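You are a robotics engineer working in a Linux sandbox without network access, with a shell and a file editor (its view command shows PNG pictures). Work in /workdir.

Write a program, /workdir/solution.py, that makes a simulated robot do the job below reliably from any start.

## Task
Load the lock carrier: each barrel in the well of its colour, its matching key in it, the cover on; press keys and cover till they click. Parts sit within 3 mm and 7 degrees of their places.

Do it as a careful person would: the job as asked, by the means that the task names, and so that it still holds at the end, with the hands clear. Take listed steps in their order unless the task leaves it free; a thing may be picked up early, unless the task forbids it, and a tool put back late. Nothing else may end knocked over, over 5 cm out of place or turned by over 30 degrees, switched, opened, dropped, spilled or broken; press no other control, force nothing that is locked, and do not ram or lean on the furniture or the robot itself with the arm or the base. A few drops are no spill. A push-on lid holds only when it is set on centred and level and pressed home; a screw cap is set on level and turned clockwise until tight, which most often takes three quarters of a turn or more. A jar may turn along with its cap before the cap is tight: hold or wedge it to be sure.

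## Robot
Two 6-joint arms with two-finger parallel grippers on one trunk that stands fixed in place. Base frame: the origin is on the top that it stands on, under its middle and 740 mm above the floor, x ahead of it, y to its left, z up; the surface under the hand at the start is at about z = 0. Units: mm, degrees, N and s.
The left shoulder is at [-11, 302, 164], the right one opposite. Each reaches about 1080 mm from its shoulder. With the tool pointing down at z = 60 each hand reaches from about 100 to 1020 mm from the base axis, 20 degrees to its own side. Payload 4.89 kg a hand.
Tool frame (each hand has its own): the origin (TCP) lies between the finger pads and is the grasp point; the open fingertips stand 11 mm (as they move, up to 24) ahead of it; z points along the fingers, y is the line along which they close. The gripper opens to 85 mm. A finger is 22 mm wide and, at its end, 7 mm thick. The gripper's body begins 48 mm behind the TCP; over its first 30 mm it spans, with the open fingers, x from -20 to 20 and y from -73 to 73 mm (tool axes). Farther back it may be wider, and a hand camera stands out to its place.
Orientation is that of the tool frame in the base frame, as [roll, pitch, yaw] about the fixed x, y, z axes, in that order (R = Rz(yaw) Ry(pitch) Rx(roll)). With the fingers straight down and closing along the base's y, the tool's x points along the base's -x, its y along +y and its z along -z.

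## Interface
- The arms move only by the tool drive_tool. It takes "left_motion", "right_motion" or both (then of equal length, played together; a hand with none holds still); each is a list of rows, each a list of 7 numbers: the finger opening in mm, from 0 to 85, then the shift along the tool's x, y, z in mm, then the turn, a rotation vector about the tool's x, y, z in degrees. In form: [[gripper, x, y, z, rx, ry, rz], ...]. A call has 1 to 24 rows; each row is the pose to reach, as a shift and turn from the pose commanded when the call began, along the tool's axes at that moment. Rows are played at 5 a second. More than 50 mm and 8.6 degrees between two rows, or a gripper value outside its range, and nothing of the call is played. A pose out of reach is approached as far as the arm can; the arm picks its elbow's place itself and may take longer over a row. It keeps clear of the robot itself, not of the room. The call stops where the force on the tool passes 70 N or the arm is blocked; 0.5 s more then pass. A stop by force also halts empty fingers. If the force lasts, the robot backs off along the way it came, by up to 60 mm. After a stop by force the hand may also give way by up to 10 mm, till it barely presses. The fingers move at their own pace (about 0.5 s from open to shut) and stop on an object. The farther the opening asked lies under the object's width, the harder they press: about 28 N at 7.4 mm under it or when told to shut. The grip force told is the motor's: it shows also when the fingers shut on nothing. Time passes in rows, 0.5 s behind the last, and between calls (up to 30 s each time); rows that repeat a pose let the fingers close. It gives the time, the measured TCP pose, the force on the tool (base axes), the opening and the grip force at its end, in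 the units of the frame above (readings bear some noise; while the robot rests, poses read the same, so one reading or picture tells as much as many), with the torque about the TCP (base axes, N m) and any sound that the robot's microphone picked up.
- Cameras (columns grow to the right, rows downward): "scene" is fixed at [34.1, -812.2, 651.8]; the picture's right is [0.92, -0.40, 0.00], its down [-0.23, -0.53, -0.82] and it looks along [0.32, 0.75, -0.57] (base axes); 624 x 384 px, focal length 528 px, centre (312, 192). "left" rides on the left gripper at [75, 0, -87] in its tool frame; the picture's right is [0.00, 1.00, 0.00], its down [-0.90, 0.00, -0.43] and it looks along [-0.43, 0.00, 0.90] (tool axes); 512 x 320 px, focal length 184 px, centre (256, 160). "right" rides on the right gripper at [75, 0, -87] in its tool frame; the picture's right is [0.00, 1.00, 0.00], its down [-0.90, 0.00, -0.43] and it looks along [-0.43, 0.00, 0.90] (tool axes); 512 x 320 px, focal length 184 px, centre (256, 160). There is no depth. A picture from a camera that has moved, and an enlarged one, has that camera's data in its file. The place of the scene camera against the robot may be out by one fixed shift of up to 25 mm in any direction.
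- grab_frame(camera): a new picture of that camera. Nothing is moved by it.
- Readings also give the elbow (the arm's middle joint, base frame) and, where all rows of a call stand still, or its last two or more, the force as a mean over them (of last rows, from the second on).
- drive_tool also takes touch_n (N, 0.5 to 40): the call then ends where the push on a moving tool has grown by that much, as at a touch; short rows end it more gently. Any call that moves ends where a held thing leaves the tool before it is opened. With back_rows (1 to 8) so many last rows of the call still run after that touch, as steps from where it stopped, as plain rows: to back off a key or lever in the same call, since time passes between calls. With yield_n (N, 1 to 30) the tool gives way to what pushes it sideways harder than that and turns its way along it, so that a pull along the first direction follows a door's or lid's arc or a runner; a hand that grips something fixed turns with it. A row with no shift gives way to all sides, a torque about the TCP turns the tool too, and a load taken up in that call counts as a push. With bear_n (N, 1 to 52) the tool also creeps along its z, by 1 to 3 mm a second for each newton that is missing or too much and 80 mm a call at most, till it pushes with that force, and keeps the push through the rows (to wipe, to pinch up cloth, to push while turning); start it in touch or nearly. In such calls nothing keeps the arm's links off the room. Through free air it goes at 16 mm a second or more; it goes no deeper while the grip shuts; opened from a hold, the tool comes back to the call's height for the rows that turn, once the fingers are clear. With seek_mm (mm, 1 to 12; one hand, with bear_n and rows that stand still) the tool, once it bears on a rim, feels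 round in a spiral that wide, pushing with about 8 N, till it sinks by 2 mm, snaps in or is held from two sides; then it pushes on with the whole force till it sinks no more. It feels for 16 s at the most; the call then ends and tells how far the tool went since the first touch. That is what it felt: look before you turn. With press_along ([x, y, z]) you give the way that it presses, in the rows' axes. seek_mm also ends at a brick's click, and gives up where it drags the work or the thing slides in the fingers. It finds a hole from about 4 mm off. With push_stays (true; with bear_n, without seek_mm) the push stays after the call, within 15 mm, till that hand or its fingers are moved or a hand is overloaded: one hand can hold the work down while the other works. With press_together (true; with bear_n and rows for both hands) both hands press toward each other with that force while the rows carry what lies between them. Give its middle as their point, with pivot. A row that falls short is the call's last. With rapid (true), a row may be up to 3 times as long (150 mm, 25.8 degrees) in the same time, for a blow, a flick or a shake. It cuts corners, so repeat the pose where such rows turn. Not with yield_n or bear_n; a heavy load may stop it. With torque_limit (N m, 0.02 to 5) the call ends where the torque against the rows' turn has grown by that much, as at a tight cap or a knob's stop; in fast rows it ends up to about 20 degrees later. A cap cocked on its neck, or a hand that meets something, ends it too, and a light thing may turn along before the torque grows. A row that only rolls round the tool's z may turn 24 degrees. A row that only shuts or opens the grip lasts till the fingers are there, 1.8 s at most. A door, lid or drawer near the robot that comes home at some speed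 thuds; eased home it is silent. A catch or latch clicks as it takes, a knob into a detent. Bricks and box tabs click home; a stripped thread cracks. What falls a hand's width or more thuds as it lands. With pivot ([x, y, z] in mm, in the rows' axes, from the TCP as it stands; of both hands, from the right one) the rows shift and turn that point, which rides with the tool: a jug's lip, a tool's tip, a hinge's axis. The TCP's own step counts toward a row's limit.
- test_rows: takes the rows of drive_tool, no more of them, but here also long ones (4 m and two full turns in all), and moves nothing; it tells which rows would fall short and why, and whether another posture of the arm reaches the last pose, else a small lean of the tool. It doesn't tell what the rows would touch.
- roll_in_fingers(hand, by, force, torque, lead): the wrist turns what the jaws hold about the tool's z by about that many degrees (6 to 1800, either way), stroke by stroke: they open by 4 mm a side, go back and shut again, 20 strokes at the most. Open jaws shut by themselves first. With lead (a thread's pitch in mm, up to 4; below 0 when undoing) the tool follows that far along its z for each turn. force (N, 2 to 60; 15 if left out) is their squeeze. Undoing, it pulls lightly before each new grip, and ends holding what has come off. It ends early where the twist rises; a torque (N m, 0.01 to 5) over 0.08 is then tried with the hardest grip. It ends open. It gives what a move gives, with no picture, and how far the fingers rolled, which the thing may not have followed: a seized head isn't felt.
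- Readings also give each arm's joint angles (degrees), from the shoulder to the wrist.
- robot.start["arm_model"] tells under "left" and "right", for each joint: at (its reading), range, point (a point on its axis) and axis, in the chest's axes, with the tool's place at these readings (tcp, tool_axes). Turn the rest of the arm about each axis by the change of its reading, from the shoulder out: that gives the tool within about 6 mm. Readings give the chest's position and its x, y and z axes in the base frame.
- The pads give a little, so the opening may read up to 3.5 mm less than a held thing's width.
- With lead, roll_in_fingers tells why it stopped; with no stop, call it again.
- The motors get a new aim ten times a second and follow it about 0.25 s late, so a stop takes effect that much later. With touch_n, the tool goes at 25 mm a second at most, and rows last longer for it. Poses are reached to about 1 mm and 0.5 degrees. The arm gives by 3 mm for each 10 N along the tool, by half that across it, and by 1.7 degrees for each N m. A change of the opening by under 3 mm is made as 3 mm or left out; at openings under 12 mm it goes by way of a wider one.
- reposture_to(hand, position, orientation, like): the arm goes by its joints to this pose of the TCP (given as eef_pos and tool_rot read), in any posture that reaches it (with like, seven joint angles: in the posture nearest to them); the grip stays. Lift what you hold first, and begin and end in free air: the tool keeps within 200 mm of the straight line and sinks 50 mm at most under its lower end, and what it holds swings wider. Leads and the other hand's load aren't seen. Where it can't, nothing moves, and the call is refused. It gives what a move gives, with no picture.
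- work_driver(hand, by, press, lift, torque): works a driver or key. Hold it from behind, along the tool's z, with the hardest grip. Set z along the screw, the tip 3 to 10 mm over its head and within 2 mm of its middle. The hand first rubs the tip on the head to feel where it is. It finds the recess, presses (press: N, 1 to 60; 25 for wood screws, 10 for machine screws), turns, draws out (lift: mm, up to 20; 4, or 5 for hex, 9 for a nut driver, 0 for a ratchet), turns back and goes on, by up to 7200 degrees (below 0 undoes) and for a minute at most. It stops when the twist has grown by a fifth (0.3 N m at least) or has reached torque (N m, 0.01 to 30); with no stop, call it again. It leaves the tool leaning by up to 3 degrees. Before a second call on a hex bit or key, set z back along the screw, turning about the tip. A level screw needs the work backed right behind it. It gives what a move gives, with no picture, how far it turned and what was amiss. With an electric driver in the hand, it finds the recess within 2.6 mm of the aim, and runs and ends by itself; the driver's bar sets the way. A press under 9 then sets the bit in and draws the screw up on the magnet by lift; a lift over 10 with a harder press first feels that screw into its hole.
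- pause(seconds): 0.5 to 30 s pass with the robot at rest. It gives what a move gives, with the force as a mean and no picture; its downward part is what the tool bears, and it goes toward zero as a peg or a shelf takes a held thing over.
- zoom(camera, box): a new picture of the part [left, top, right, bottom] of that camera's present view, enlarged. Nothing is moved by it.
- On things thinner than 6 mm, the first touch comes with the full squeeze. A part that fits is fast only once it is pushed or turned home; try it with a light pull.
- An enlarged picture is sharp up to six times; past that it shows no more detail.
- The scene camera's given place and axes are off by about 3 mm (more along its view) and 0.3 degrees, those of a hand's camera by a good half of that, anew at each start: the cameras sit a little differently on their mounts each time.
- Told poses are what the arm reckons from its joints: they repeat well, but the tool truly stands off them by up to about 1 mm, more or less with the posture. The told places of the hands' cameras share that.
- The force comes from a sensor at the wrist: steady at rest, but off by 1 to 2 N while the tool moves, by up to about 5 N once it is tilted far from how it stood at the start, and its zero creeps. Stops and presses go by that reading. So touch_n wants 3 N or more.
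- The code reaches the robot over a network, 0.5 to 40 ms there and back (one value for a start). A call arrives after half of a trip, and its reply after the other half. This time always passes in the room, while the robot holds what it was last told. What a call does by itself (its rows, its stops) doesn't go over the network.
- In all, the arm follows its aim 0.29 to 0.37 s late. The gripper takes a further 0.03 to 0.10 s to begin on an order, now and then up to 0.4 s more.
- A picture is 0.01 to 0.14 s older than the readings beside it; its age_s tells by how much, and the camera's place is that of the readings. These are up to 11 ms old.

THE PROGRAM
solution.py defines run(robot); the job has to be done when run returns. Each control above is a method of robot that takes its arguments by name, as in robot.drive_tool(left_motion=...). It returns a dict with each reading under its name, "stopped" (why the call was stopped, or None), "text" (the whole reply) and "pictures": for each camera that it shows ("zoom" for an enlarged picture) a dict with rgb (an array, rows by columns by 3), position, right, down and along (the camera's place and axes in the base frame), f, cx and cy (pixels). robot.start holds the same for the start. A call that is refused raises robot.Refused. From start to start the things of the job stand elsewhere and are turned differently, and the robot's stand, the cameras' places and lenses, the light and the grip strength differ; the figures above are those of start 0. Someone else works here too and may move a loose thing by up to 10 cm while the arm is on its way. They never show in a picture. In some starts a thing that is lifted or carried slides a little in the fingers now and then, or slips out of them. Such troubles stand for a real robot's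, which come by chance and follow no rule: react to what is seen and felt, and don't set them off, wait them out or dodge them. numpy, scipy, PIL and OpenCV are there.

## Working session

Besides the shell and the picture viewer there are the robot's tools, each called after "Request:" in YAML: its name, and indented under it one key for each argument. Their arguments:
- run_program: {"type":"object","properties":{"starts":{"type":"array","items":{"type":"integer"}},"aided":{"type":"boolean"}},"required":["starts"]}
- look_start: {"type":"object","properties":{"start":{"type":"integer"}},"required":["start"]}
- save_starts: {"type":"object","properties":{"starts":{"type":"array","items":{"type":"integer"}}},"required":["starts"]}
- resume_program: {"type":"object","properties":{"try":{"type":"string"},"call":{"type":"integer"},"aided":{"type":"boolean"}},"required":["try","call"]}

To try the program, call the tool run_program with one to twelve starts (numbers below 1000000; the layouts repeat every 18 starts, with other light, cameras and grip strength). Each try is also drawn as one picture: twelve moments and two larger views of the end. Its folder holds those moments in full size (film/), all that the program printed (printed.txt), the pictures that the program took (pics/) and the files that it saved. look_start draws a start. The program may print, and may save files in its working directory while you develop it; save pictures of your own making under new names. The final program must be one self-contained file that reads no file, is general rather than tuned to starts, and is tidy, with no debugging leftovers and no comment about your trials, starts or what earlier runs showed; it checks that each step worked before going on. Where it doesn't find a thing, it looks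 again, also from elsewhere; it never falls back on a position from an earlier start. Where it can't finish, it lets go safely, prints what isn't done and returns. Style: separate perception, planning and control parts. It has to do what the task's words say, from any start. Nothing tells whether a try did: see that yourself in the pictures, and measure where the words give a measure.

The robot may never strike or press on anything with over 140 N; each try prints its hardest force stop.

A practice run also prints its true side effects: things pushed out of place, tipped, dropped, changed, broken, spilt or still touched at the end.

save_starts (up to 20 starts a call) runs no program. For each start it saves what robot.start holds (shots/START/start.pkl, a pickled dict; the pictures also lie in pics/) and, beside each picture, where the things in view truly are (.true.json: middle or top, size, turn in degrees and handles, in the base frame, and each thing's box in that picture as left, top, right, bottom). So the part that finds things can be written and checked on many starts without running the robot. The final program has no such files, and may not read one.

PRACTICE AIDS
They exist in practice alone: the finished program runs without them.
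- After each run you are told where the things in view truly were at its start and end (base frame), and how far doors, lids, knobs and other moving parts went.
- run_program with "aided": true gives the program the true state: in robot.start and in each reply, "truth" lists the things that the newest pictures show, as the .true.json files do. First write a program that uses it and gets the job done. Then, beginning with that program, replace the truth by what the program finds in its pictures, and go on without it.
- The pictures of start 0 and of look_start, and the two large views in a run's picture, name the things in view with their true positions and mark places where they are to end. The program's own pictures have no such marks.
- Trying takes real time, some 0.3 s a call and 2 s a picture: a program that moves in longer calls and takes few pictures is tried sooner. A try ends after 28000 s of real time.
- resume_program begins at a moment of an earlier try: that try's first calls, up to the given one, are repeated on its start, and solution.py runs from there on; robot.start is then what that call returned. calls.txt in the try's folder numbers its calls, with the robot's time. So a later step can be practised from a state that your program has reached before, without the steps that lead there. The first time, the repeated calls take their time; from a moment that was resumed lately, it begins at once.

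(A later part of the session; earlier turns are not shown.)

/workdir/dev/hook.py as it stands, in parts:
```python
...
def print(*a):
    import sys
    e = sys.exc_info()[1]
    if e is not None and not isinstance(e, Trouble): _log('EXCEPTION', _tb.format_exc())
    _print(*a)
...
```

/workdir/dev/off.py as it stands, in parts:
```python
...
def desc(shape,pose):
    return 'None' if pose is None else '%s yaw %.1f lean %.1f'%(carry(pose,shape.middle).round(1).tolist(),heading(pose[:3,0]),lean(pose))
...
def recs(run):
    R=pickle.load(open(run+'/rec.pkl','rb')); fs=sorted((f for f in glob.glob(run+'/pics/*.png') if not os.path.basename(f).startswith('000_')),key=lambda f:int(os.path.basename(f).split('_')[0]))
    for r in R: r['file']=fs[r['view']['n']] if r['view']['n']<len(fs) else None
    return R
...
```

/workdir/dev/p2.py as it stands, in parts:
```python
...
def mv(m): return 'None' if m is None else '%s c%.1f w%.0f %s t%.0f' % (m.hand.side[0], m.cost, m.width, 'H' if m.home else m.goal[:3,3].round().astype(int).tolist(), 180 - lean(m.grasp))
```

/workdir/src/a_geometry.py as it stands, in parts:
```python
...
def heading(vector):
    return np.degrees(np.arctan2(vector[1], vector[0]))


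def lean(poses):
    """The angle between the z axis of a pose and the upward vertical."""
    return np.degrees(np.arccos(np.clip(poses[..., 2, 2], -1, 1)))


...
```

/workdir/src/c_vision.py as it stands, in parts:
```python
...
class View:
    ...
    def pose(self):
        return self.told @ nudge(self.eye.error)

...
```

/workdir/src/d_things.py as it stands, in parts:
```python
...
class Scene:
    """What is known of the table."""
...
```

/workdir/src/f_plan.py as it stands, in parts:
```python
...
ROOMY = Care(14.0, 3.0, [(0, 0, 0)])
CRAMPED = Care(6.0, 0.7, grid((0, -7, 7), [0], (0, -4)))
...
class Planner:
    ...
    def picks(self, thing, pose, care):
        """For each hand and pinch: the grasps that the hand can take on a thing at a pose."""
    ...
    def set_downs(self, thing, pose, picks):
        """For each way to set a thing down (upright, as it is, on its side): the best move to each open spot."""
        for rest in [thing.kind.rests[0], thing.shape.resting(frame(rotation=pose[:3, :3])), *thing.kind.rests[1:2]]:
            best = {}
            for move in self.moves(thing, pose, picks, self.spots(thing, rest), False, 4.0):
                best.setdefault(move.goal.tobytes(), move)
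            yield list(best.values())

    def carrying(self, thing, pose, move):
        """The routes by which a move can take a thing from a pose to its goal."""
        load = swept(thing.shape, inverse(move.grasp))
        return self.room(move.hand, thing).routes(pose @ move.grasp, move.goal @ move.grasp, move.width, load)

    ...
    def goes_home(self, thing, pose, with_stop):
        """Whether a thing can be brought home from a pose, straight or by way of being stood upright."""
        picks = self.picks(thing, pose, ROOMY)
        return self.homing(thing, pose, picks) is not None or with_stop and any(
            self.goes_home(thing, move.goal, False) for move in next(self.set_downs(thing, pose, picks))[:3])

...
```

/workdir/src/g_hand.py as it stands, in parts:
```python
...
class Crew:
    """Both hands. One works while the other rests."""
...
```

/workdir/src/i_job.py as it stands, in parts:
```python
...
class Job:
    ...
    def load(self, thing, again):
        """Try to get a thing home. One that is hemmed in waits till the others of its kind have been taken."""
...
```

View /workdir/runs/024_start142/film.png

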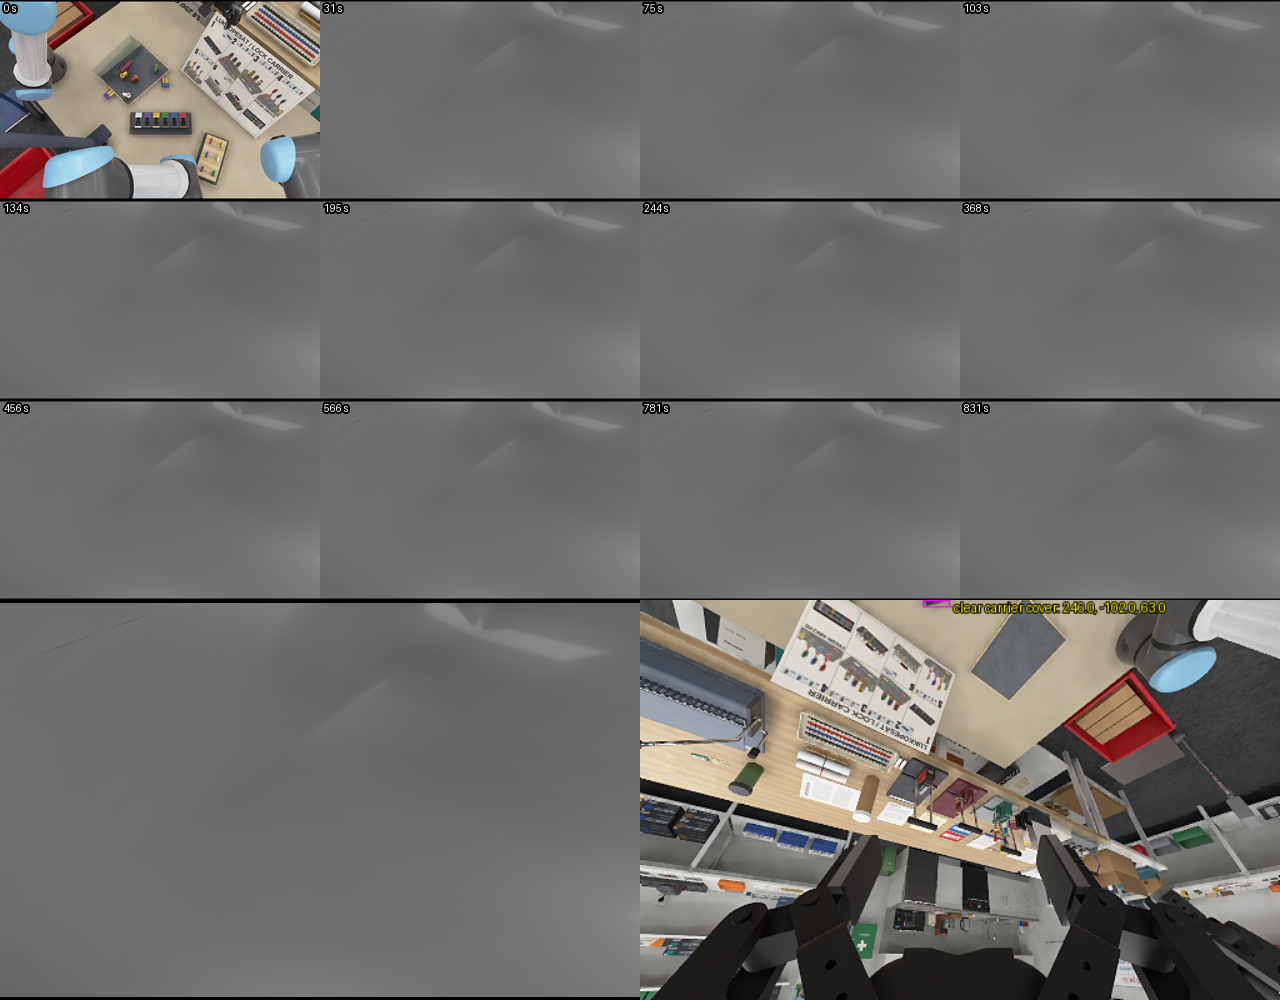

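```bash
cd /workdir; cat dev/p14.py; cat dev/p2.py; cat dev/off.py; cat dev/v1.py; sed -n 478,490p runs/024_start142/calls.txt | cut -c1-260; grep -n "LEAFLET" src/b_shapes.py
```

```text
exec(open('/workdir/dev/p2.py').read())
S,C=setup(sys.argv[1]); P=C.planner; k=int(sys.argv[2])
for t in S.things[:k]: t.pose=S.seats(t)[0]; t.seated=True
t=S.things[k]; print(desc(t.shape,t.pose), 'up in thing',t.pose[2,:3].round(2), S.leaflet[:2,3], heading(S.leaflet[:3,0]))
for care in (ROOMY,CRAMPED):
    t0=time.time(); picks=P.picks(t,t.pose,care); print('picks %.1f'%(time.time()-t0))
    for h,room,g in picks:
        if len(g.tools): print(h.side,round(g.width),[(int(180-lean(t.pose@x)),int(180-lean(x)),round(c)) for x,c in zip(g.tools,g.costs)][:12])
    t0=time.time()
    for moves in P.set_downs(t,t.pose,picks): print(len(moves),[mv(m) for m in moves[:4]],'%.1f'%(time.time()-t0))
exec(open('/workdir/dev/off.py').read())
import pickle
class Fake: start=pickle.load(open('/workdir/shots/0/start.pkl','rb'))
def setup(path):
    d=pickle.load(open(path,'rb')); S=Scene()
    for k in ('carrier','wells','board','leaflet','sockets'): setattr(S,k,d[k])
    for t,p in zip(S.things,d['poses']): t.pose=p
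    C=Crew(Fake,S); C.hands[1].working=False
    for h in C.hands: h.tool=h.rest
    return S,C
def mv(m): return 'None' if m is None else '%s c%.1f w%.0f %s t%.0f' % (m.hand.side[0], m.cost, m.width, 'H' if m.home else m.goal[:3,3].round().astype(int).tolist(), 180 - lean(m.grasp))
import sys,time,json,glob,os; sys.path.insert(0,'/workdir/dev')
exec(''.join(open(f).read() for f in sorted(glob.glob('/workdir/src/[a-z]_*.py'))))
from tools import load
from PIL import Image
MOUNT=frame((75,0,-87),np.array([[0,1,0],[-.9026,0,-.4305],[-.4305,0,.9026]]).T)
def mkeye(p):
    e=Eye(p,camera_pose(p)@inverse(MOUNT)); e.balance(p); return e
def draw(view,items,s=1):
    im=(np.clip(view.light,0,1)**(1/2.2)*255).astype('u1'); im=cv2.resize(im,None,fx=s,fy=s,interpolation=cv2.INTER_CUBIC)
    for shape,pose in items:
        if pose is None: continue
        sh=shape.visible_edges(carry(inverse(pose),view.position))
        P=shape.edge_points[sh]
        if shape is COVER: P=np.r_[P,np.concatenate([np.linspace(a,b,40) for a,b,_,_ in COVER.solids[1].edges()])]
        for u,v in view.project(carry(pose,P))*s:
            if 0<=u<im.shape[1] and 0<=v<im.shape[0]: im[int(v),int(u)]=(255,0,255)
    return im
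def tile(ims,cols,path):
    h,w=ims[0].shape[:2]; ims=ims+[np.zeros_like(ims[0])]*(-len(ims)%cols)
    Image.fromarray(np.vstack([np.hstack(ims[k:k+cols]) for k in range(0,len(ims),cols)])).save(path)
def desc(shape,pose):
    return 'None' if pose is None else '%s yaw %.1f lean %.1f'%(carry(pose,shape.middle).round(1).tolist(),heading(pose[:3,0]),lean(pose))
import pickle
def recs(run):
    R=pickle.load(open(run+'/rec.pkl','rb')); fs=sorted((f for f in glob.glob(run+'/pics/*.png') if not os.path.basename(f).startswith('000_')),key=lambda f:int(os.path.basename(f).split('_')[0]))
    for r in R: r['file']=fs[r['view']['n']] if r['view']['n']<len(fs) else None
    return R
def review_of(r):
    v=r['view']; e=Eye.__new__(Eye); e.__dict__.update(v['eye'])
    view=View(e,dict(v['meta'],rgb=np.asarray(Image.open(r['file']).convert('RGB'))),v['opening'])
    S=Scene(); d=r['state']
    for k in ('carrier','wells','board','leaflet','sockets'): setattr(S,k,d[k])
    for t,p,s,m in zip(S.things,d['poses'],d['seated'],d['merits']): t.pose,t.seated,t.merit=p,s,m
    return view,S,S.things[r['thing']]
exec(open('/workdir/dev/off.py').read())
R=recs(sys.argv[1]); calls=[int(x) for x in sys.argv[2:]]; ims=[]
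for c in calls:
    r=[r for r in R if r['view']['call']==c][-1]; view,S,t=review_of(r)
    im=draw(view,[(t.shape,r['fit'][1])]); 
    if r['what']!='recognise':
        g=draw(view,[(t.shape,r['arg'])]); m=(g==(255,0,255)).all(-1); im[m]=(0,255,255)
    cv2.putText(im,'%d %s %.2f'%(c,r['what'],r['fit'][0]),(4,14),0,.5,(255,255,255),1); ims.append(im)
tile(ims,3,'/tmp/m.png')
478 755.8 s drive_tool
479 757.6 s drive_tool
480 759.6 s drive_tool
481 760.0 s test_rows
482 765.4 s drive_tool
483 767.4 s drive_tool
484 768.6 s test_rows
485 771.7 s drive_tool
486 776.3 s drive_tool
487 777.5 s drive_tool
488 779.1 s drive_tool
489 780.7 s drive_tool
490 781.5 s test_rows
15:BOARD_TOP, KEY_SHOULDER, LEAFLET_TOP = 9.0, 30.0, 265.0
221:LEAFLET = Shape([leaflet_sheet(LEAFLET_TOP)], spacing=10.0, outlined=[])
222:LEAFLET_FOOT = Shape([leaflet_sheet(35), box((-30, 30), (-260, 260), (-1, 0), "table")], spacing=5.0, outlined=[])
```

```bash
cd /workdir; cat src/b_shapes.py
```

```text
# ======================================================================================
# Shapes
# ======================================================================================

COLOURS = ("red", "blue", "green", "yellow", "purple", "white")

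BARREL_HEIGHT, SLEEVE_FOOT, KEYWAY_Y = 41.0, 25.0, 8.0
BARREL_ROLL = np.degrees(np.arccos(3.5 / 19.5))
KEY_HEAD, KEY_BLADE = 24.0, 20.0
PLATE_TOP, CARRIER_TOP = 16.0, 34.0
WELL_X = np.arange(-90.0, 91.0, 36.0)
COVER_TOP, HANDLE_TOP = 75.0, 93.0
BOARD_TOP, KEY_SHOULDER, LEAFLET_TOP = 9.0, 30.0, 265.0


class Solid:
    """A convex body."""

    def __init__(self, corners, paint=None):
        self.corners, self.paint = np.asarray(corners, float), paint
        self.hull = ConvexHull(self.corners)
        self.planes = np.unique(self.hull.equations.round(5), axis=0)
        self.low, self.high = self.corners.min(0), self.corners.max(0)

    def moved(self, pose):
        return Solid(carry(pose, self.corners), self.paint)

    def distance(self, points):
        """A lower bound of the distance to the body; negative inside."""
        return (points @ self.planes[:, :3].T + self.planes[:, 3]).max(-1)

    def top(self, points, margin=0.0):
        """The height of the body, grown sideways by the margin, over or under points; 0 beside it."""
        upward = np.where(np.abs(self.planes[:, 2]) < 1e-4, 1e-6, self.planes[:, 2])
        grown = self.planes[:, 3] - margin * np.hypot(*self.planes[:, :2].T)
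        limits = -(points[..., :2] @ self.planes[:, :2].T + grown) / upward
        highest, lowest = limits[..., upward > 0].min(-1), limits[..., upward < 0].max(-1)
        return np.where(highest > lowest, highest, 0.0)

    def hides(self, points, eye, margin=0.0):
        """Which points lie behind the body, grown by the margin, as seen from the eye."""
        at_eye = self.planes[:, :3] @ eye + self.planes[:, 3] - margin
        slope = (points - eye) @ self.planes[:, :3].T
        with np.errstate(divide="ignore", invalid="ignore"):
            crossing = -at_eye / slope
        enters = np.where(slope < 0, crossing, 0).max(-1)
        leaves = np.where(slope >= 0, crossing, 1).min(-1)
        return np.maximum(enters, 0) < np.minimum(leaves, 1)

    def surface(self, spacing):
        """Evenly spread points of the surface, their normals and the area that each stands for."""
        triangles = self.corners[self.hull.simplices]
        sides = triangles[:, 1:] - triangles[:, :1]
        areas = np.linalg.norm(np.cross(sides[:, 0], sides[:, 1]), axis=1) / 2
        count = int(areas.sum() / spacing ** 2) + 1
        index = np.arange(count) + 0.5
        chosen = np.searchsorted(np.cumsum(areas), index * areas.sum() / count)
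        weights = np.outer(index, (0.7548777, 0.5698403)) % 1
        weights = np.where(weights.sum(1, keepdims=True) > 1, 1 - weights, weights)
        points = triangles[chosen, 0] + np.einsum("ij,ijk->ik", weights, sides[chosen])
        return points, self.hull.equations[chosen, :3], np.full(count, areas.sum() / count)

    def edges(self):
        """Each edge as its two ends and the normals of the faces that meet in it."""
        normals = self.hull.equations[:, :3]
        for face, (corners, neighbours) in enumerate(zip(self.hull.simplices, self.hull.neighbors)):
            for k, other in enumerate(neighbours):
                if other > face and normals[face] @ normals[other] < 0.9999:
                    yield (*self.corners[np.delete(corners, k)], normals[face], normals[other])


def box(xs, ys, zs, paint=None):
    return Solid(grid(xs, ys, zs), paint)


def rounded_box(xs, ys, zs, radius, paint):
    ball = unit(grid(*[(-1, -0.4, 0, 0.4, 1)] * 3))
    ball = ball[np.abs(ball).sum(1) > 0.5]
    middles = grid(*[(low + radius, high - radius) for low, high in (xs, ys, zs)])
    return Solid(np.unique((middles[:, None] + radius * ball).reshape(-1, 3).round(4), axis=0), paint)


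def ring(radius, y, sides=32):
    angles = np.arange(sides) * 2 * np.pi / sides
    return np.c_[radius * np.cos(angles), y + radius * np.sin(angles)]


def rectangle(x, y, width, length):
    return np.array([x, y]) + np.array([(-1, -1), (1, -1), (1, 1), (-1, 1)]) * (width / 2, length / 2)


def at_height(outline, z):
    return np.c_[outline, np.full(len(outline), z)]


def prism(outline, low, high, paint=None):
    return Solid(np.r_[at_height(outline, low), at_height(outline, high)], paint)


def skin(solids, spacing):
    """Points all over some solids."""
    return np.concatenate([np.r_[solid.corners, solid.surface(spacing)[0]] for solid in solids])


class Shape:
    """A thing made of convex solids, with flat marks (outline, height, paint) on its upper faces.

    It is kept as painted points of its surface, which serve to find it in a picture, as points
    along its edges, which serve to measure it, and as plain blocks, which the hands keep clear of.
    """

    def __init__(self, solids, marks=(), spacing=2.0, edge_spacing=1.0, outlined=None):
        self.solids = solids
        self.corners = np.concatenate([solid.corners for solid in solids])
        self.middle = (self.corners.min(0) + self.corners.max(0)) / 2
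        self.spacing = spacing
        self.opaque = [solid for solid in solids if solid.paint != "glass"]
        self.blocks = [solid if len(solid.planes) <= 6 else box(*zip(solid.low, solid.high)) for solid in solids]
        self.skin = skin(self.blocks, 3 * spacing)
        self._sample_surface(marks, spacing)
        self._sample_edges(solids if outlined is None else outlined, marks, edge_spacing)
        self.probes = np.r_[self.corners[(grid(*[(-1, 0, 1)] * 3) @ self.corners.T).argmax(1)], self.points[:100]]

    def _buried(self, points, paint=None):
        return np.any([solid.distance(points) < -0.01 for solid in self.solids if paint in (None, solid.paint)], axis=0)

    def _sample_surface(self, marks, spacing):
        samples = [solid.surface(spacing * (1 if solid in self.opaque else 4)) for solid in self.solids]
        points, normals, areas = (np.concatenate(part) for part in zip(*samples))
        paints = np.repeat([solid.paint for solid in self.solids], [len(s[0]) for s in samples]).astype(object)
        for outline, z, paint in marks:
            paints[prism(outline, z - 0.1, z + 0.1).distance(points) < 0] = paint
        bare = ~self._buried(points + 0.3 * normals)
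        order = np.random.default_rng(0).permutation(np.flatnonzero(bare))
        self.points, self.normals, self.areas, self.paints = (a[order] for a in (points, normals, areas, paints))

    def _sample_edges(self, solids, marks, spacing):
        edges = [(*edge, edge[2] @ edge[3] < 0.6, solid.paint) for solid in solids for edge in solid.edges()]
        for outline, z, _ in marks:
            corners = at_height(outline, z)
            edges += [(a, b, Z, Z, True, None) for a, b in zip(corners, np.roll(corners, 1, axis=0))]
        rows = [np.zeros((0, 13))]
        for a, b, first, second, sharp, paint in edges:
            count = max(1, round(np.linalg.norm(b - a) / spacing))
            points = a + np.outer((np.arange(count) + 0.5) / count, b - a)
            lost = self._buried(points + 0.15 * unit(first + second))
            if paint and sharp:
                lost |= self._buried(points + 0.15 * (first - second), paint)
                lost |= self._buried(points + 0.15 * (second - first), paint)
            rows.append(np.c_[points, np.tile(np.r_[unit(b - a), first, second, sharp], (count, 1))][~lost])
        rows = np.concatenate(rows)
        self.edge_points, self.edge_tangents = rows[:, :3], rows[:, 3:6]
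        self.edge_normals, self.edge_sharp = rows[:, 6:12].reshape(-1, 2, 3), rows[:, 12] > 0

    def visible_edges(self, eye):
        """The edge points that show from an eye in the shape's frame: creases and the outline."""
        facing = np.einsum("ijk,ik->ij", self.edge_normals, eye - self.edge_points) > 0
        shown = np.flatnonzero(np.where(self.edge_sharp, facing.any(1), facing[:, 0] != facing[:, 1]))
        for solid in self.opaque:
            shown = shown[~solid.hides(self.edge_points[shown], eye, -0.05)]
        return shown

    def resting(self, rotation):
        """The shape turned like this, with its middle over the origin and its foot at z = 0."""
        middle = carry(rotation, self.middle)
        return shift(-middle[0], -middle[1], -carry(rotation, self.corners)[:, 2].min()) @ rotation


def barrel_shape():
    """Origin in the middle of the foot, the round end with the keyway toward +y."""
    def profile(less):
        return ring(8.5 - less, KEYWAY_Y), np.r_[ring(5 - less / 2, -11.5 + less / 2, 16), rectangle(0, 0, 10 - less, 8)]
    solids = [prism(outline, 0, SLEEVE_FOOT, "brass") for outline in profile(0)]
    solids += [prism(outline, SLEEVE_FOOT, BARREL_HEIGHT, "own") for outline in profile(0.2)]
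    marks = [(ring(6.6, KEYWAY_Y), BARREL_HEIGHT, "brass"), (rectangle(0, KEYWAY_Y, 5.65, 11.1), BARREL_HEIGHT, "hole")]
    return Shape(solids, marks, spacing=1.8)


def key_shape():
    """Origin at the shoulder, the blade toward -z, the flat sides facing along x."""
    blade = np.r_[grid((-1.25, 1.25), (-4, 4), (0, 3 - KEY_BLADE)), grid((-1.25, 1.25), (-1.8, 1.8), [-KEY_BLADE])]
    return Shape([rounded_box((-3.5, 3.5), (-11, 11), (0, KEY_HEAD), 3.0, "own"), Solid(blade, "steel")], spacing=1.4)


def well_labels(x):
    """The outlines and heights of the coloured labels beside a well."""
    return [(rectangle(x, y, 26.1, 5.6), CARRIER_TOP) for y in (-21, 21)] + [(rectangle(x, -36, 26.1, 14.5), PLATE_TOP)]


def carrier_shape():
    """Origin in the middle of the foot, the wells in a row along x, their wide ends toward +y."""
    plate = box((-124.6, 124.6), (-44.8, 44.8), (0, PLATE_TOP), "dark")
    block = box((-113, 113), (-24, 24), (PLATE_TOP, CARRIER_TOP), "dark")
    marks = [(*label, "label") for x in WELL_X for label in well_labels(x)]
    return Shape([plate, block], marks, spacing=3.0, edge_spacing=2.5, outlined=[])


def cover_shape():
    """Origin in the middle of the open rim. Only the handle is opaque."""
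    handle = rounded_box((-35, 35), (-7, 7), (COVER_TOP, HANDLE_TOP), 3.0, "own")
    shell = box((-117, 117), (-28, 28), (0, COVER_TOP), "glass")
    return Shape([handle, shell], spacing=2.5, edge_spacing=1.5, outlined=[handle])


def board_shape():
    """The barrels' board, with its dark mat. Origin in the middle of the foot."""
    mat = (rectangle(0, 0, 180, 240), BOARD_TOP, "dark")
    return Shape([box((-95, 95), (-125, 125), (0, BOARD_TOP), "wood")], [mat], spacing=6.0, edge_spacing=4.0, outlined=[])


def leaflet_sheet(height):
    """The leaflet on its stand, up to a height. Origin in the middle of its front foot, leaning back toward +x."""
    back = height * np.tan(np.radians(30))
    return Solid(np.r_[grid((0, 35), (-210, 210), [0]), grid((back, back + 35), (-210, 210), [height])], "print")


BARREL, KEY, CARRIER, COVER = barrel_shape(), key_shape(), carrier_shape(), cover_shape()
BOARD = board_shape()
LEAFLET = Shape([leaflet_sheet(LEAFLET_TOP)], spacing=10.0, outlined=[])
LEAFLET_FOOT = Shape([leaflet_sheet(35), box((-30, 30), (-260, 260), (-1, 0), "table")], spacing=5.0, outlined=[])
KEY_SOCKET = Shape([box((-22.5, 22.5), (-28.5, 28.5), (-KEY_SHOULDER, 0), "wood"),
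                    box((-33, 33), (-39, 39), (-KEY_SHOULDER, BOARD_TOP - KEY_SHOULDER), "wood")], spacing=8.0, outlined=[])


def fingertip(opening):
    """How far the fingertips stand ahead of the TCP."""
    return np.sqrt(57.0 ** 2 - (opening / 2 - 5.5) ** 2) - 32.4


def finger_solids(opening):
    """The fingers and their links in the tool frame."""
    tip, half = fingertip(opening), opening / 2
    pad = grid((-11, 11), (half, half + 7.5), (tip - 38, tip))
    back = grid((-7.5, 7.5), (half + 7, half + 13), (tip - 38, tip - 5))
    link = np.r_[grid((-14, 14), (half + 1, half + 20), [tip - 37]), grid((-17, 17), [half + 32], [tip - 47]),
                 grid((-20, 20), (8, 69), [-80])]
    return [Solid(corners * (1, side, 1)) for corners in (pad, back, link) for side in (1, -1)]


PALM = box((-20, 20), (-42, 42), (-98, -47))
HAND_BODY = [PALM, prism(ring(38, 0, 12), -215, -96), box((-56, -28), (-18, 18), (-124, -80)),
             box((-14, 14), (-14, 14), (-14, 14)).moved(shift(81, 0, -99) @ spin(Y, -25.5)),
             Solid(np.r_[grid([36], (-7, 7), (-127, -112)), grid([72], (-7, 7), (-112, -97))])]
```

```bash
cd /workdir; cat > solution.py <<'E'
def run(robot):
    s = robot.start
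    for k, v in s.items():
        if k not in ('pictures', 'arm_model', 'truth', 'text'): print(k, v)
    print([ (t['name'], t['centre'], t.get('tilt'), t.get('yaw')) for t in s.get('truth', []) if 'cover' in t['name']])
    for c in ('left', 'right'): robot.grab_frame(camera=c)
E
python - <<'E'
import pickle,glob,json,numpy as np
for k in range(18):
    s=pickle.load(open('/workdir/shots/%d/start.pkl'%k,'rb')); p=s['pictures']['scene']; print(k,np.round(p['position']),np.round(p['along'],2))
for f in sorted(glob.glob('/workdir/runs/0[12][94]_*/pics/000_scene.json')):
    d=json.load(open(f)); print(f.split('/')[3],np.round(d['position']))
E
```

```text
0 [  34. -812.  652.] [ 0.32  0.75 -0.57]
1 [-97.  23. 817.] [ 0.36  0.13 -0.92]
2 [-401. 1124. 1019.] [ 0.39 -0.76 -0.52]
3 [  27. -966.  694.] [ 0.34  0.77 -0.54]
4 [-289. -980.  980.] [ 0.45  0.62 -0.64]
5 [  32. -687.  694.] [ 0.3   0.66 -0.69]
6 [ -438. -1872.  1290.] [ 0.36  0.78 -0.51]
7 [  67. -843.  663.] [ 0.31  0.76 -0.58]
8 [  61. -638.  636.] [ 0.29  0.69 -0.66]
9 [ -27.   88. 1056.] [ 0.34 -0.25 -0.91]
10 [ 50. 684. 437.] [ 0.28 -0.89 -0.36]
11 [ 109. -716.  719.] [ 0.2   0.65 -0.74]
12 [-82. -12. 826.] [ 0.49 -0.08 -0.87]
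13 [129. 622. 660.] [ 0.17 -0.75 -0.64]
14 [-80.  -2. 827.] [ 0.51 -0.01 -0.86]
15 [-93.  22. 819.] [ 0.39  0.13 -0.91]
16 [  55. -249. 1036.] [ 0.25  0.19 -0.95]
17 [  38.   29. 1078.] [ 0.27 -0.23 -0.93]
014_start0 [  34. -812.  652.]
014_start2 [-401. 1124. 1019.]
019_start101 [  -58. -1143.   899.]
019_start102 [  -84. -1077.   791.]
019_start103 [115. 660. 607.]
019_start104 [ 32. 697. 482.]
019_start105 [ 108. -697.  677.]
019_start109 [-101.   28.  815.]
019_start110 [  20. -780.  598.]
019_start111 [ -56.   23. 1060.]
019_start114 [  56. -304. 1016.]
019_start115 [ -676. -1508.  1592.]
019_start116 [-80.  29. 831.]
019_start117 [  18. -850.  780.]
024_start129 [   4.   50. 1006.]
024_start133 [-66. 660. 474.]
024_start134 [   6. -699.  480.]
024_start135 [ 41. 635. 653.]
024_start137 [ -50.   14. 1125.]
024_start140 [  39. -768.  656.]
024_start142 [  80. -274.  972.]
024_start143 [  31.  -22. 1086.]
```

Request:
resume_program:
  try: "024_start142"
  call: 483
  aided: true

```text
start 142: the program ran to its end; ended at 767 s after 2 calls; force stops 1, the hardest at 78 N; side effects: lock cover is still touched; picture: runs/025_start142/film.png
truly, at the start (base frame, mm): lock carrier middle [246.0, -102.0, 17.0], turned 136.0 degrees; red lock barrel middle [294.0, 110.0, 30.0], turned -100.0 degrees; blue lock barrel middle [386.0, 17.0, 7.0], turned -40.0 degrees; green lock barrel middle [394.0, 82.0, 30.0], turned -63.0 degrees; yellow lock barrel middle [272.0, 153.0, 30.0], turned 87.0 degrees; purple lock barrel middle [174.0, 142.0, 7.0], turned -90.0 degrees; white lock barrel middle [221.0, 75.0, 30.0], turned -147.0 degrees; red door key middle [333.0, -291.0, 32.0], turned -64.0 degrees; blue door key middle [282.0, -315.0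, 32.0], turned -64.0 degrees; green door key middle [251.0, -379.0, 32.0], turned -64.0 degrees; yellow door key middle [352.0, -331.0, 32.0], turned -64.0 degrees; purple door key middle [232.0, -340.0, 32.0], turned -64.0 degrees; white door key middle [301.0, -355.0, 32.0], turned -64.0 degrees; clear carrier cover middle [304.0, 216.0, 37.0], turned 6.0 degrees; lock carrier leaflet middle [576.0, -196.0, 133.0], turned -90.0 degrees; key board middle [292.0, -335.0, 15.0], turned -64.0 degrees
truly, at the end (base frame, mm): lock carrier middle [246.0, -102.0, 17.0], turned 136.0 degrees; red lock barrel middle [312.0, -164.0, 37.0], turned 137.0 degrees; blue lock barrel middle [285.0, -139.0, 37.0], turned 136.0 degrees; green lock barrel middle [259.0, -115.0, 37.0], turned 137.0 degrees; yellow lock barrel middle [233.0, -89.0, 37.0], turned 137.0 degrees; purple lock barrel middle [208.0, -65.0, 37.0], turned 137.0 degrees; white lock barrel middle [181.0, -40.0, 37.0], turned 137.0 degrees; blue door key middle [280.0, -145.0, 59.0], turned -44.0 degrees; green door key middle [254.0, -120.0, 59.0], turned -44.0 degrees; yellow door key middle [228.0, -95.0, 59.0], turned -44.0 degrees; purple door key middle [202.0, -70.0, 59.0], turned -44.0 degrees; white door key middle [176.0, -46.0, 59.0], turned -43.0 degrees; clear carrier cover middle [337.0, 307.0, 220.0], turned 5.0 degrees; barrel board middle [320.0, 140.0, 5.0], turned -90.0 degrees
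stopped stopped in row 4 (left hand): the force on the tool passed its limit at 78 N (the readings are from after the stop); the commanded pose is now the measured one
t 767.4
left_eef_pos [347.8, 307.9, 271.3]
left_tool_rot [-171.3, 45.5, 98.8]
left_force [5.2, 2.6, 4.8]
left_ft_torque [-0.12, 0.38, -0.09]
left_gripper_width 71.6
left_grasp_force 31.1
left_joint angles [-38.0, -28.0, 0.0, 124.4, 62.0, 57.2, -133.2]
left_elbow [-93.0, 291.9, 539.0]
right_eef_pos [231.4, -136.6, 766.0]
right_tool_rot [-179.9, 29.8, -145.0]
right_force [0.7, 1.2, 0.3]
right_ft_torque [-0.11, 0.14, 0.04]
right_gripper_width 85.2
right_grasp_force 0.0
right_joint angles [35.1, -11.9, 0.0, 39.7, 57.7, 90.1, 0.1]
right_elbow [-15.9, -464.1, 580.0]
left joints allow a turn about the tool's z of [40.0, -300.0]
the left upper arm leant on something, up to 67 N 
chest position [-0.2, -0.1, 163.9]
chest axes [[1.0, 0.0, 0.0], [0.0, 1.0, 0.0], [0.0, 0.0, 1.0]]
hardest press of base, trunk or arm so far 58 N
stops so far 1, the hardest at 78 N
stopped in row 4 (left hand) the force on the tool passed its limit at 78 N (the readings are from after the stop); the commanded pose is now the measured one
[('clear carrier cover', [336.0, 307.0, 220.0], 16, 5.0)]
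```

```bash
cd /workdir; ls runs/025_start142/pics runs/025_start142/film; cat dev/mont.py; python - <<'E'
from PIL import Image
import glob
fs=sorted(glob.glob('/workdir/runs/025_start142/pics/*.png'))[-2:]
ims=[Image.open(f).convert('RGB').resize((768,480)) for f in fs]
o=Image.new('RGB',(1536,480)); [o.paste(im,(768*k,0)) for k,im in enumerate(ims)]; o.save('/tmp/m.png'); print(fs)
E
grep -l "leant" runs/*/printed.txt runs/*/log.txt
```

```text
runs/025_start142/film:
00_0s.png
01_31s.png
02_62s.png
03_103s.png
04_134s.png
05_172s.png
06_219s.png
07_272s.png
08_368s.png
09_509s.png
10_630s.png
11_767s.png

runs/025_start142/pics:
532_left.json
532_left.png
533_right.json
533_right.png
import sys, numpy as np
from PIL import Image
out=sys.argv[1]; cols=int(sys.argv[2]); fs=sys.argv[3:]
ims=[Image.open(f).convert('RGB') for f in fs]
w=max(i.width for i in ims); h=max(i.height for i in ims)
rows=(len(ims)+cols-1)//cols
M=Image.new('RGB',(w*cols,h*rows))
for k,i in enumerate(ims): M.paste(i,((k%cols)*w,(k//cols)*h))
M.save(out)
['/workdir/runs/025_start142/pics/532_left.png', '/workdir/runs/025_start142/pics/533_right.png']
runs/025_start142/printed.txt
```

View /tmp/m.png

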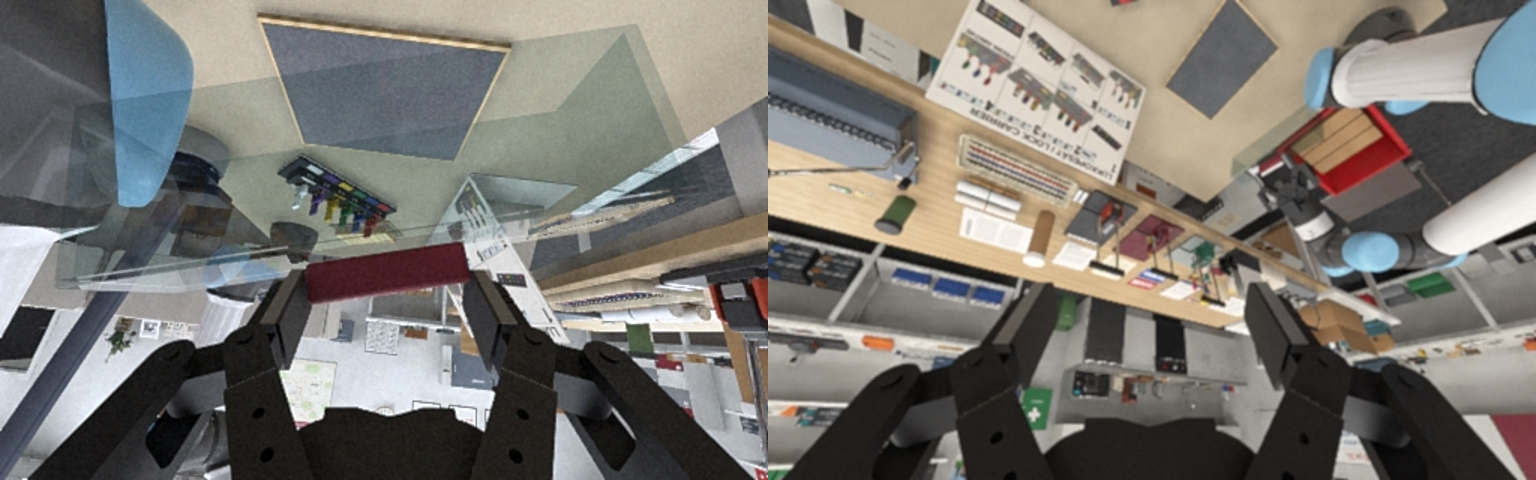

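```bash
cd /workdir; cat > dev/p15.py <<'E'
exec(open('/workdir/dev/p2.py').read())
def from_rec(run,call=None):
    R=recs(run); r=[r for r in R if call is None or r['view']['call']<=call][-1]; d=r['state']; S=Scene()
    for k in ('carrier','wells','board','leaflet','sockets'): setattr(S,k,d[k])
    for t,p,s,m in zip(S.things,d['poses'],d['seated'],d['merits']): t.pose,t.seated,t.merit=p,s,m
    t=S.things[r['thing']]; t.pose=r['fit'][1]
    C=Crew(Fake,S); C.hands[1].working=False
    for h in C.hands: h.tool=h.rest
    return S,C,t
if __name__=='__main__':
    S,C,t=from_rec(sys.argv[1],int(sys.argv[2]) if len(sys.argv)>2 else None); P=C.planner
    print(t.name,desc(t.shape,t.pose),'up in thing',t.pose[2,:3].round(2),'axis',t.pose[:3,2].round(2),S.leaflet[:2,3],heading(S.leaflet[:3,0]))
    for care in (ROOMY,CRAMPED):
        t0=time.time(); picks=P.picks(t,t.pose,care); print('picks %.1f'%(time.time()-t0))
        for h,room,g in picks:
            if len(g.tools): print(h.side,round(g.width),[(int(180-lean(t.pose@x)),int(180-lean(x)),round(c)) for x,c in zip(g.tools,g.costs)][:12])
        t0=time.time()
        for moves in P.set_downs(t,t.pose,picks): print(len(moves),[mv(m) for m in moves[:4]],'%.1f'%(time.time()-t0), [any(P.carrying(t,t.pose,m)) for m in moves[:4]], [P.goes_home(t,m.goal,True) for m in moves[:2]])
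E
python dev/p15.py runs/024_start129; python dev/v1.py runs/024_start129 263 275
```

```text
white key [496.3, 134.3, 9.8] yaw 82.9 lean 86.0 up in thing [-0.52 -0.85  0.07] axis [-0.98  0.17  0.07] [497.92401812 -98.47259855] 3.3546870481594198
picks 0.1
0 [] 0.1 [] []
0 [] 0.2 [] []
picks 0.2
left 7 [(39, 59, 14), (33, 74, 11), (31, 89, 10), (31, 89, 11), (31, 89, 11), (31, 89, 10), (31, 89, 11), (31, 89, 11)]
right 7 [(39, 59, 15), (33, 74, 13), (31, 89, 12), (31, 89, 12), (31, 89, 12), (31, 89, 12), (31, 89, 13), (31, 89, 13), (33, 74, 13), (39, 59, 13)]
0 [] 0.4 [] []
80 ['l c13.0 w7 [392, 0, 10] t90', 'l c13.3 w7 [332, 0, 10] t90', 'l c13.4 w7 [392, -61, 10] t90', 'l c13.4 w7 [421, 2, 10] t90'] 3.0 [True, True, True, True] [False, False]
```

View /tmp/m.png

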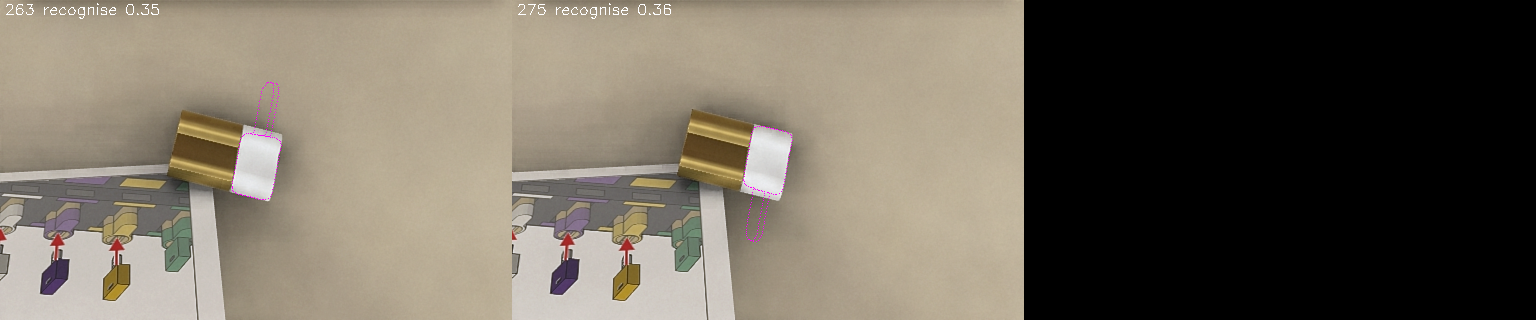

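```bash
cd /workdir; sed -i "s/r=\[r for r in R if call is None or r\['view'\]\['call'\]<=call\]\[-1\]/R=[r for r in R if call is None or r['view']['call']<=call]; r=max([r for r in R if r['view']['call']==R[-1]['view']['call']],key=lambda r:r['fit'][0])/" dev/p15.py; python dev/p15.py runs/024_start129; ls runs/024_start129/pics | tail -12
```

```text
white barrel [485.3, 122.6, 14.6] yaw -15.3 lean 91.2 up in thing [-0.62 -0.79 -0.02] axis [ 0.25  0.97 -0.02] [497.92401812 -98.47259855] 3.3546870481594198
picks 0.2
left 41 [(36, 89, 14)]
right 41 [(36, 89, 15), (36, 89, 12), (51, 89, 13)]
0 [] 0.3 [] []
80 ['r c14.1 w41 [445, 130, 15] t90', 'r c14.7 w41 [426, -50, 15] t90', 'r c14.8 w41 [376, -45, 15] t90', 'r c14.8 w41 [370, -6, 15] t90'] 1.2 [True, True, True, True] [False, False]
0 [] 2.8 [] []
picks 0.5
left 41 [(36, 89, 14), (36, 89, 14), (36, 89, 16), (36, 89, 15), (36, 89, 15), (21, 90, 11), (21, 90, 11), (21, 90, 11), (21, 90, 11), (7, 90, 10), (7, 90, 10), (7, 90, 10)]
right 41 [(36, 89, 16), (36, 89, 16), (36, 89, 18), (36, 89, 16), (36, 89, 17), (21, 90, 13), (21, 90, 13), (21, 90, 13), (21, 90, 13), (7, 90, 12), (7, 90, 12), (7, 90, 11)]
0 [] 0.9 [] []
89 ['l c10.6 w41 [445, 130, 15] t90', 'l c10.6 w41 [376, 75, 24] t90', 'l c10.7 w41 [355, 100, 24] t90', 'l c10.9 w41 [366, 70, 24] t90'] 2.9 [True, True, True, True] [False, False]
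0 [] 5.1 [] []
310_zoom.json
310_zoom.png
311_zoom.json
311_zoom.png
315_left.json
315_left.png
316_zoom.json
316_zoom.png
317_zoom.json
317_zoom.png
318_zoom.json
318_zoom.png
```

```bash
cd /workdir; for r in runs/024*; do echo == $r; grep -E -B1 -A1 "test_rows|no longer" $r/log.txt | cut -c1-260; done; python - <<'E'
import pickle,numpy as np
s=pickle.load(open('/workdir/shots/0/start.pkl','rb')); print(s['arm_model']['left'].keys()); print(s['text'][:1500])
E
```

```text
== runs/024_start129
== runs/024_start133
== runs/024_start134
[60 t124] plan red barrel left cost 2.0 w 17 home True tilt-in-thing 0 goal [187.0, -56.0, 16.0] tool lean 0 cpu 1.3
[61 t124]   test_rows left hand would fall short: row 2 (row 2: the arm would meet the robot's body; short by 13.0 mm and 0.0 degrees; another posture of the arm reaches the last pose)
[61 t124] TROUBLE the left arm finds no way
--
[151 t260]   carrier [268.1, -15.7, 17.0] yaw 26 lean 0 [1.2, 0.7, 0.2]
[152 t260]   test_rows right hand would fall short: row 22 (row 22: the arm would meet the other arm; short by 34.0 mm and 0.0 degrees; no clear posture reaches the last pose from here; it does
[153 t260]   test_rows right hand would fall short: row 22 (row 22: the arm would meet the other arm; short by 34.0 mm and 0.0 degrees; no clear posture reaches the last pose from here; it does
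[154 t260]   test_rows right hand would fall short: row 22 (row 22: the arm would meet the other arm; short by 34.0 mm and 0.0 degrees; no clear posture reaches the last pose from here; it does
[155 t260]   test_rows right hand would fall short: row 22 (row 22: the arm would meet the other arm; short by 34.0 mm and 0.0 degrees; no clear posture reaches the last pose from here; it does
[156 t260]   test_rows right hand would fall short: row 22 (row 22: the arm would meet the other arm; short by 34.0 mm and 0.0 degrees; no clear posture reaches the last pose from here; it does
[157 t260]   test_rows right hand would fall short: row 22 (row 22: the arm would meet the other arm; short by 34.0 mm and 0.0 degrees; no clear posture reaches the last pose from here; it does
[158 t260]   test_rows right hand would fall short: row 22 (row 22: the arm would meet the other arm; short by 34.0 mm and 0.0 degrees; no clear posture reaches the last pose from here; it does
[159 t260]   test_rows right hand would fall short: row 22 (row 22: the arm would meet the other arm; short by 34.0 mm and 0.0 degrees; no clear posture reaches the last pose from here; it does
[159 t260] TROUBLE the right arm finds no way
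== runs/024_start135
[289 t488]   weak blue key 0.27 [304.0, -283.0, 40.0]
[289 t488] TROUBLE it is no longer where it was
[294 t494]       recognise error [-0.6, -1.5, -0.0] lean 0/0
== runs/024_start137
== runs/024_start140
[96 t163] plan blue barrel left cost 12.5 w 33 home False tilt-in-thing 30 goal [300.0, 90.0, 9.0] tool lean 30 cpu 3.3
[97 t163]   test_rows left hand would fall short: row 3, 4 (row 3: the arm would meet the robot's body; short by 4.0 mm and 0.0 degrees; another posture of the arm reaches the last pose)
[97 t163] TROUBLE the left arm finds no way
== runs/024_start142
== runs/024_start143
dict_keys(['at', 'range', 'point', 'axis', 'slides', 'tcp', 'tool_axes'])
t: 0.0
left_eef_pos: [474.5, 16.6, 291.2]
left_tool_rot: [-180.0, 0.0, -179.9]
left_force: [0.0, 0.0, 0.0]
left_ft_torque: [0.0, 0.0, 0.0]
left_gripper_width: 85.2
left_grasp_force: 0.0
left_joint angles: [30.8, 10.0, 0.0, 87.2, 97.2, 90.0, 30.9]
left_elbow: [120.1, 376.1, 583.1]
right_eef_pos: [494.5, -464.9, 297.7]
right_tool_rot: [-180.0, 0.1, -180.0]
right_force: [0.0, 0.0, 0.0]
right_ft_torque: [0.0, 0.0, 0.0]
right_gripper_width: 85.2
right_grasp_force: 0.1
right_joint angles: [-23.8, -10.1, 0.0, 106.4, 96.4, 89.9, -23.8]
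right_elbow: [-4.9, -383.0, 582.0]
chest position: [0.0, 0.1, 163.8]
chest axes: [[1.0, 0.0004, 0.0], [-0.0004, 1.0, 0.0], [0.0, 0.0, 1.0]]
```

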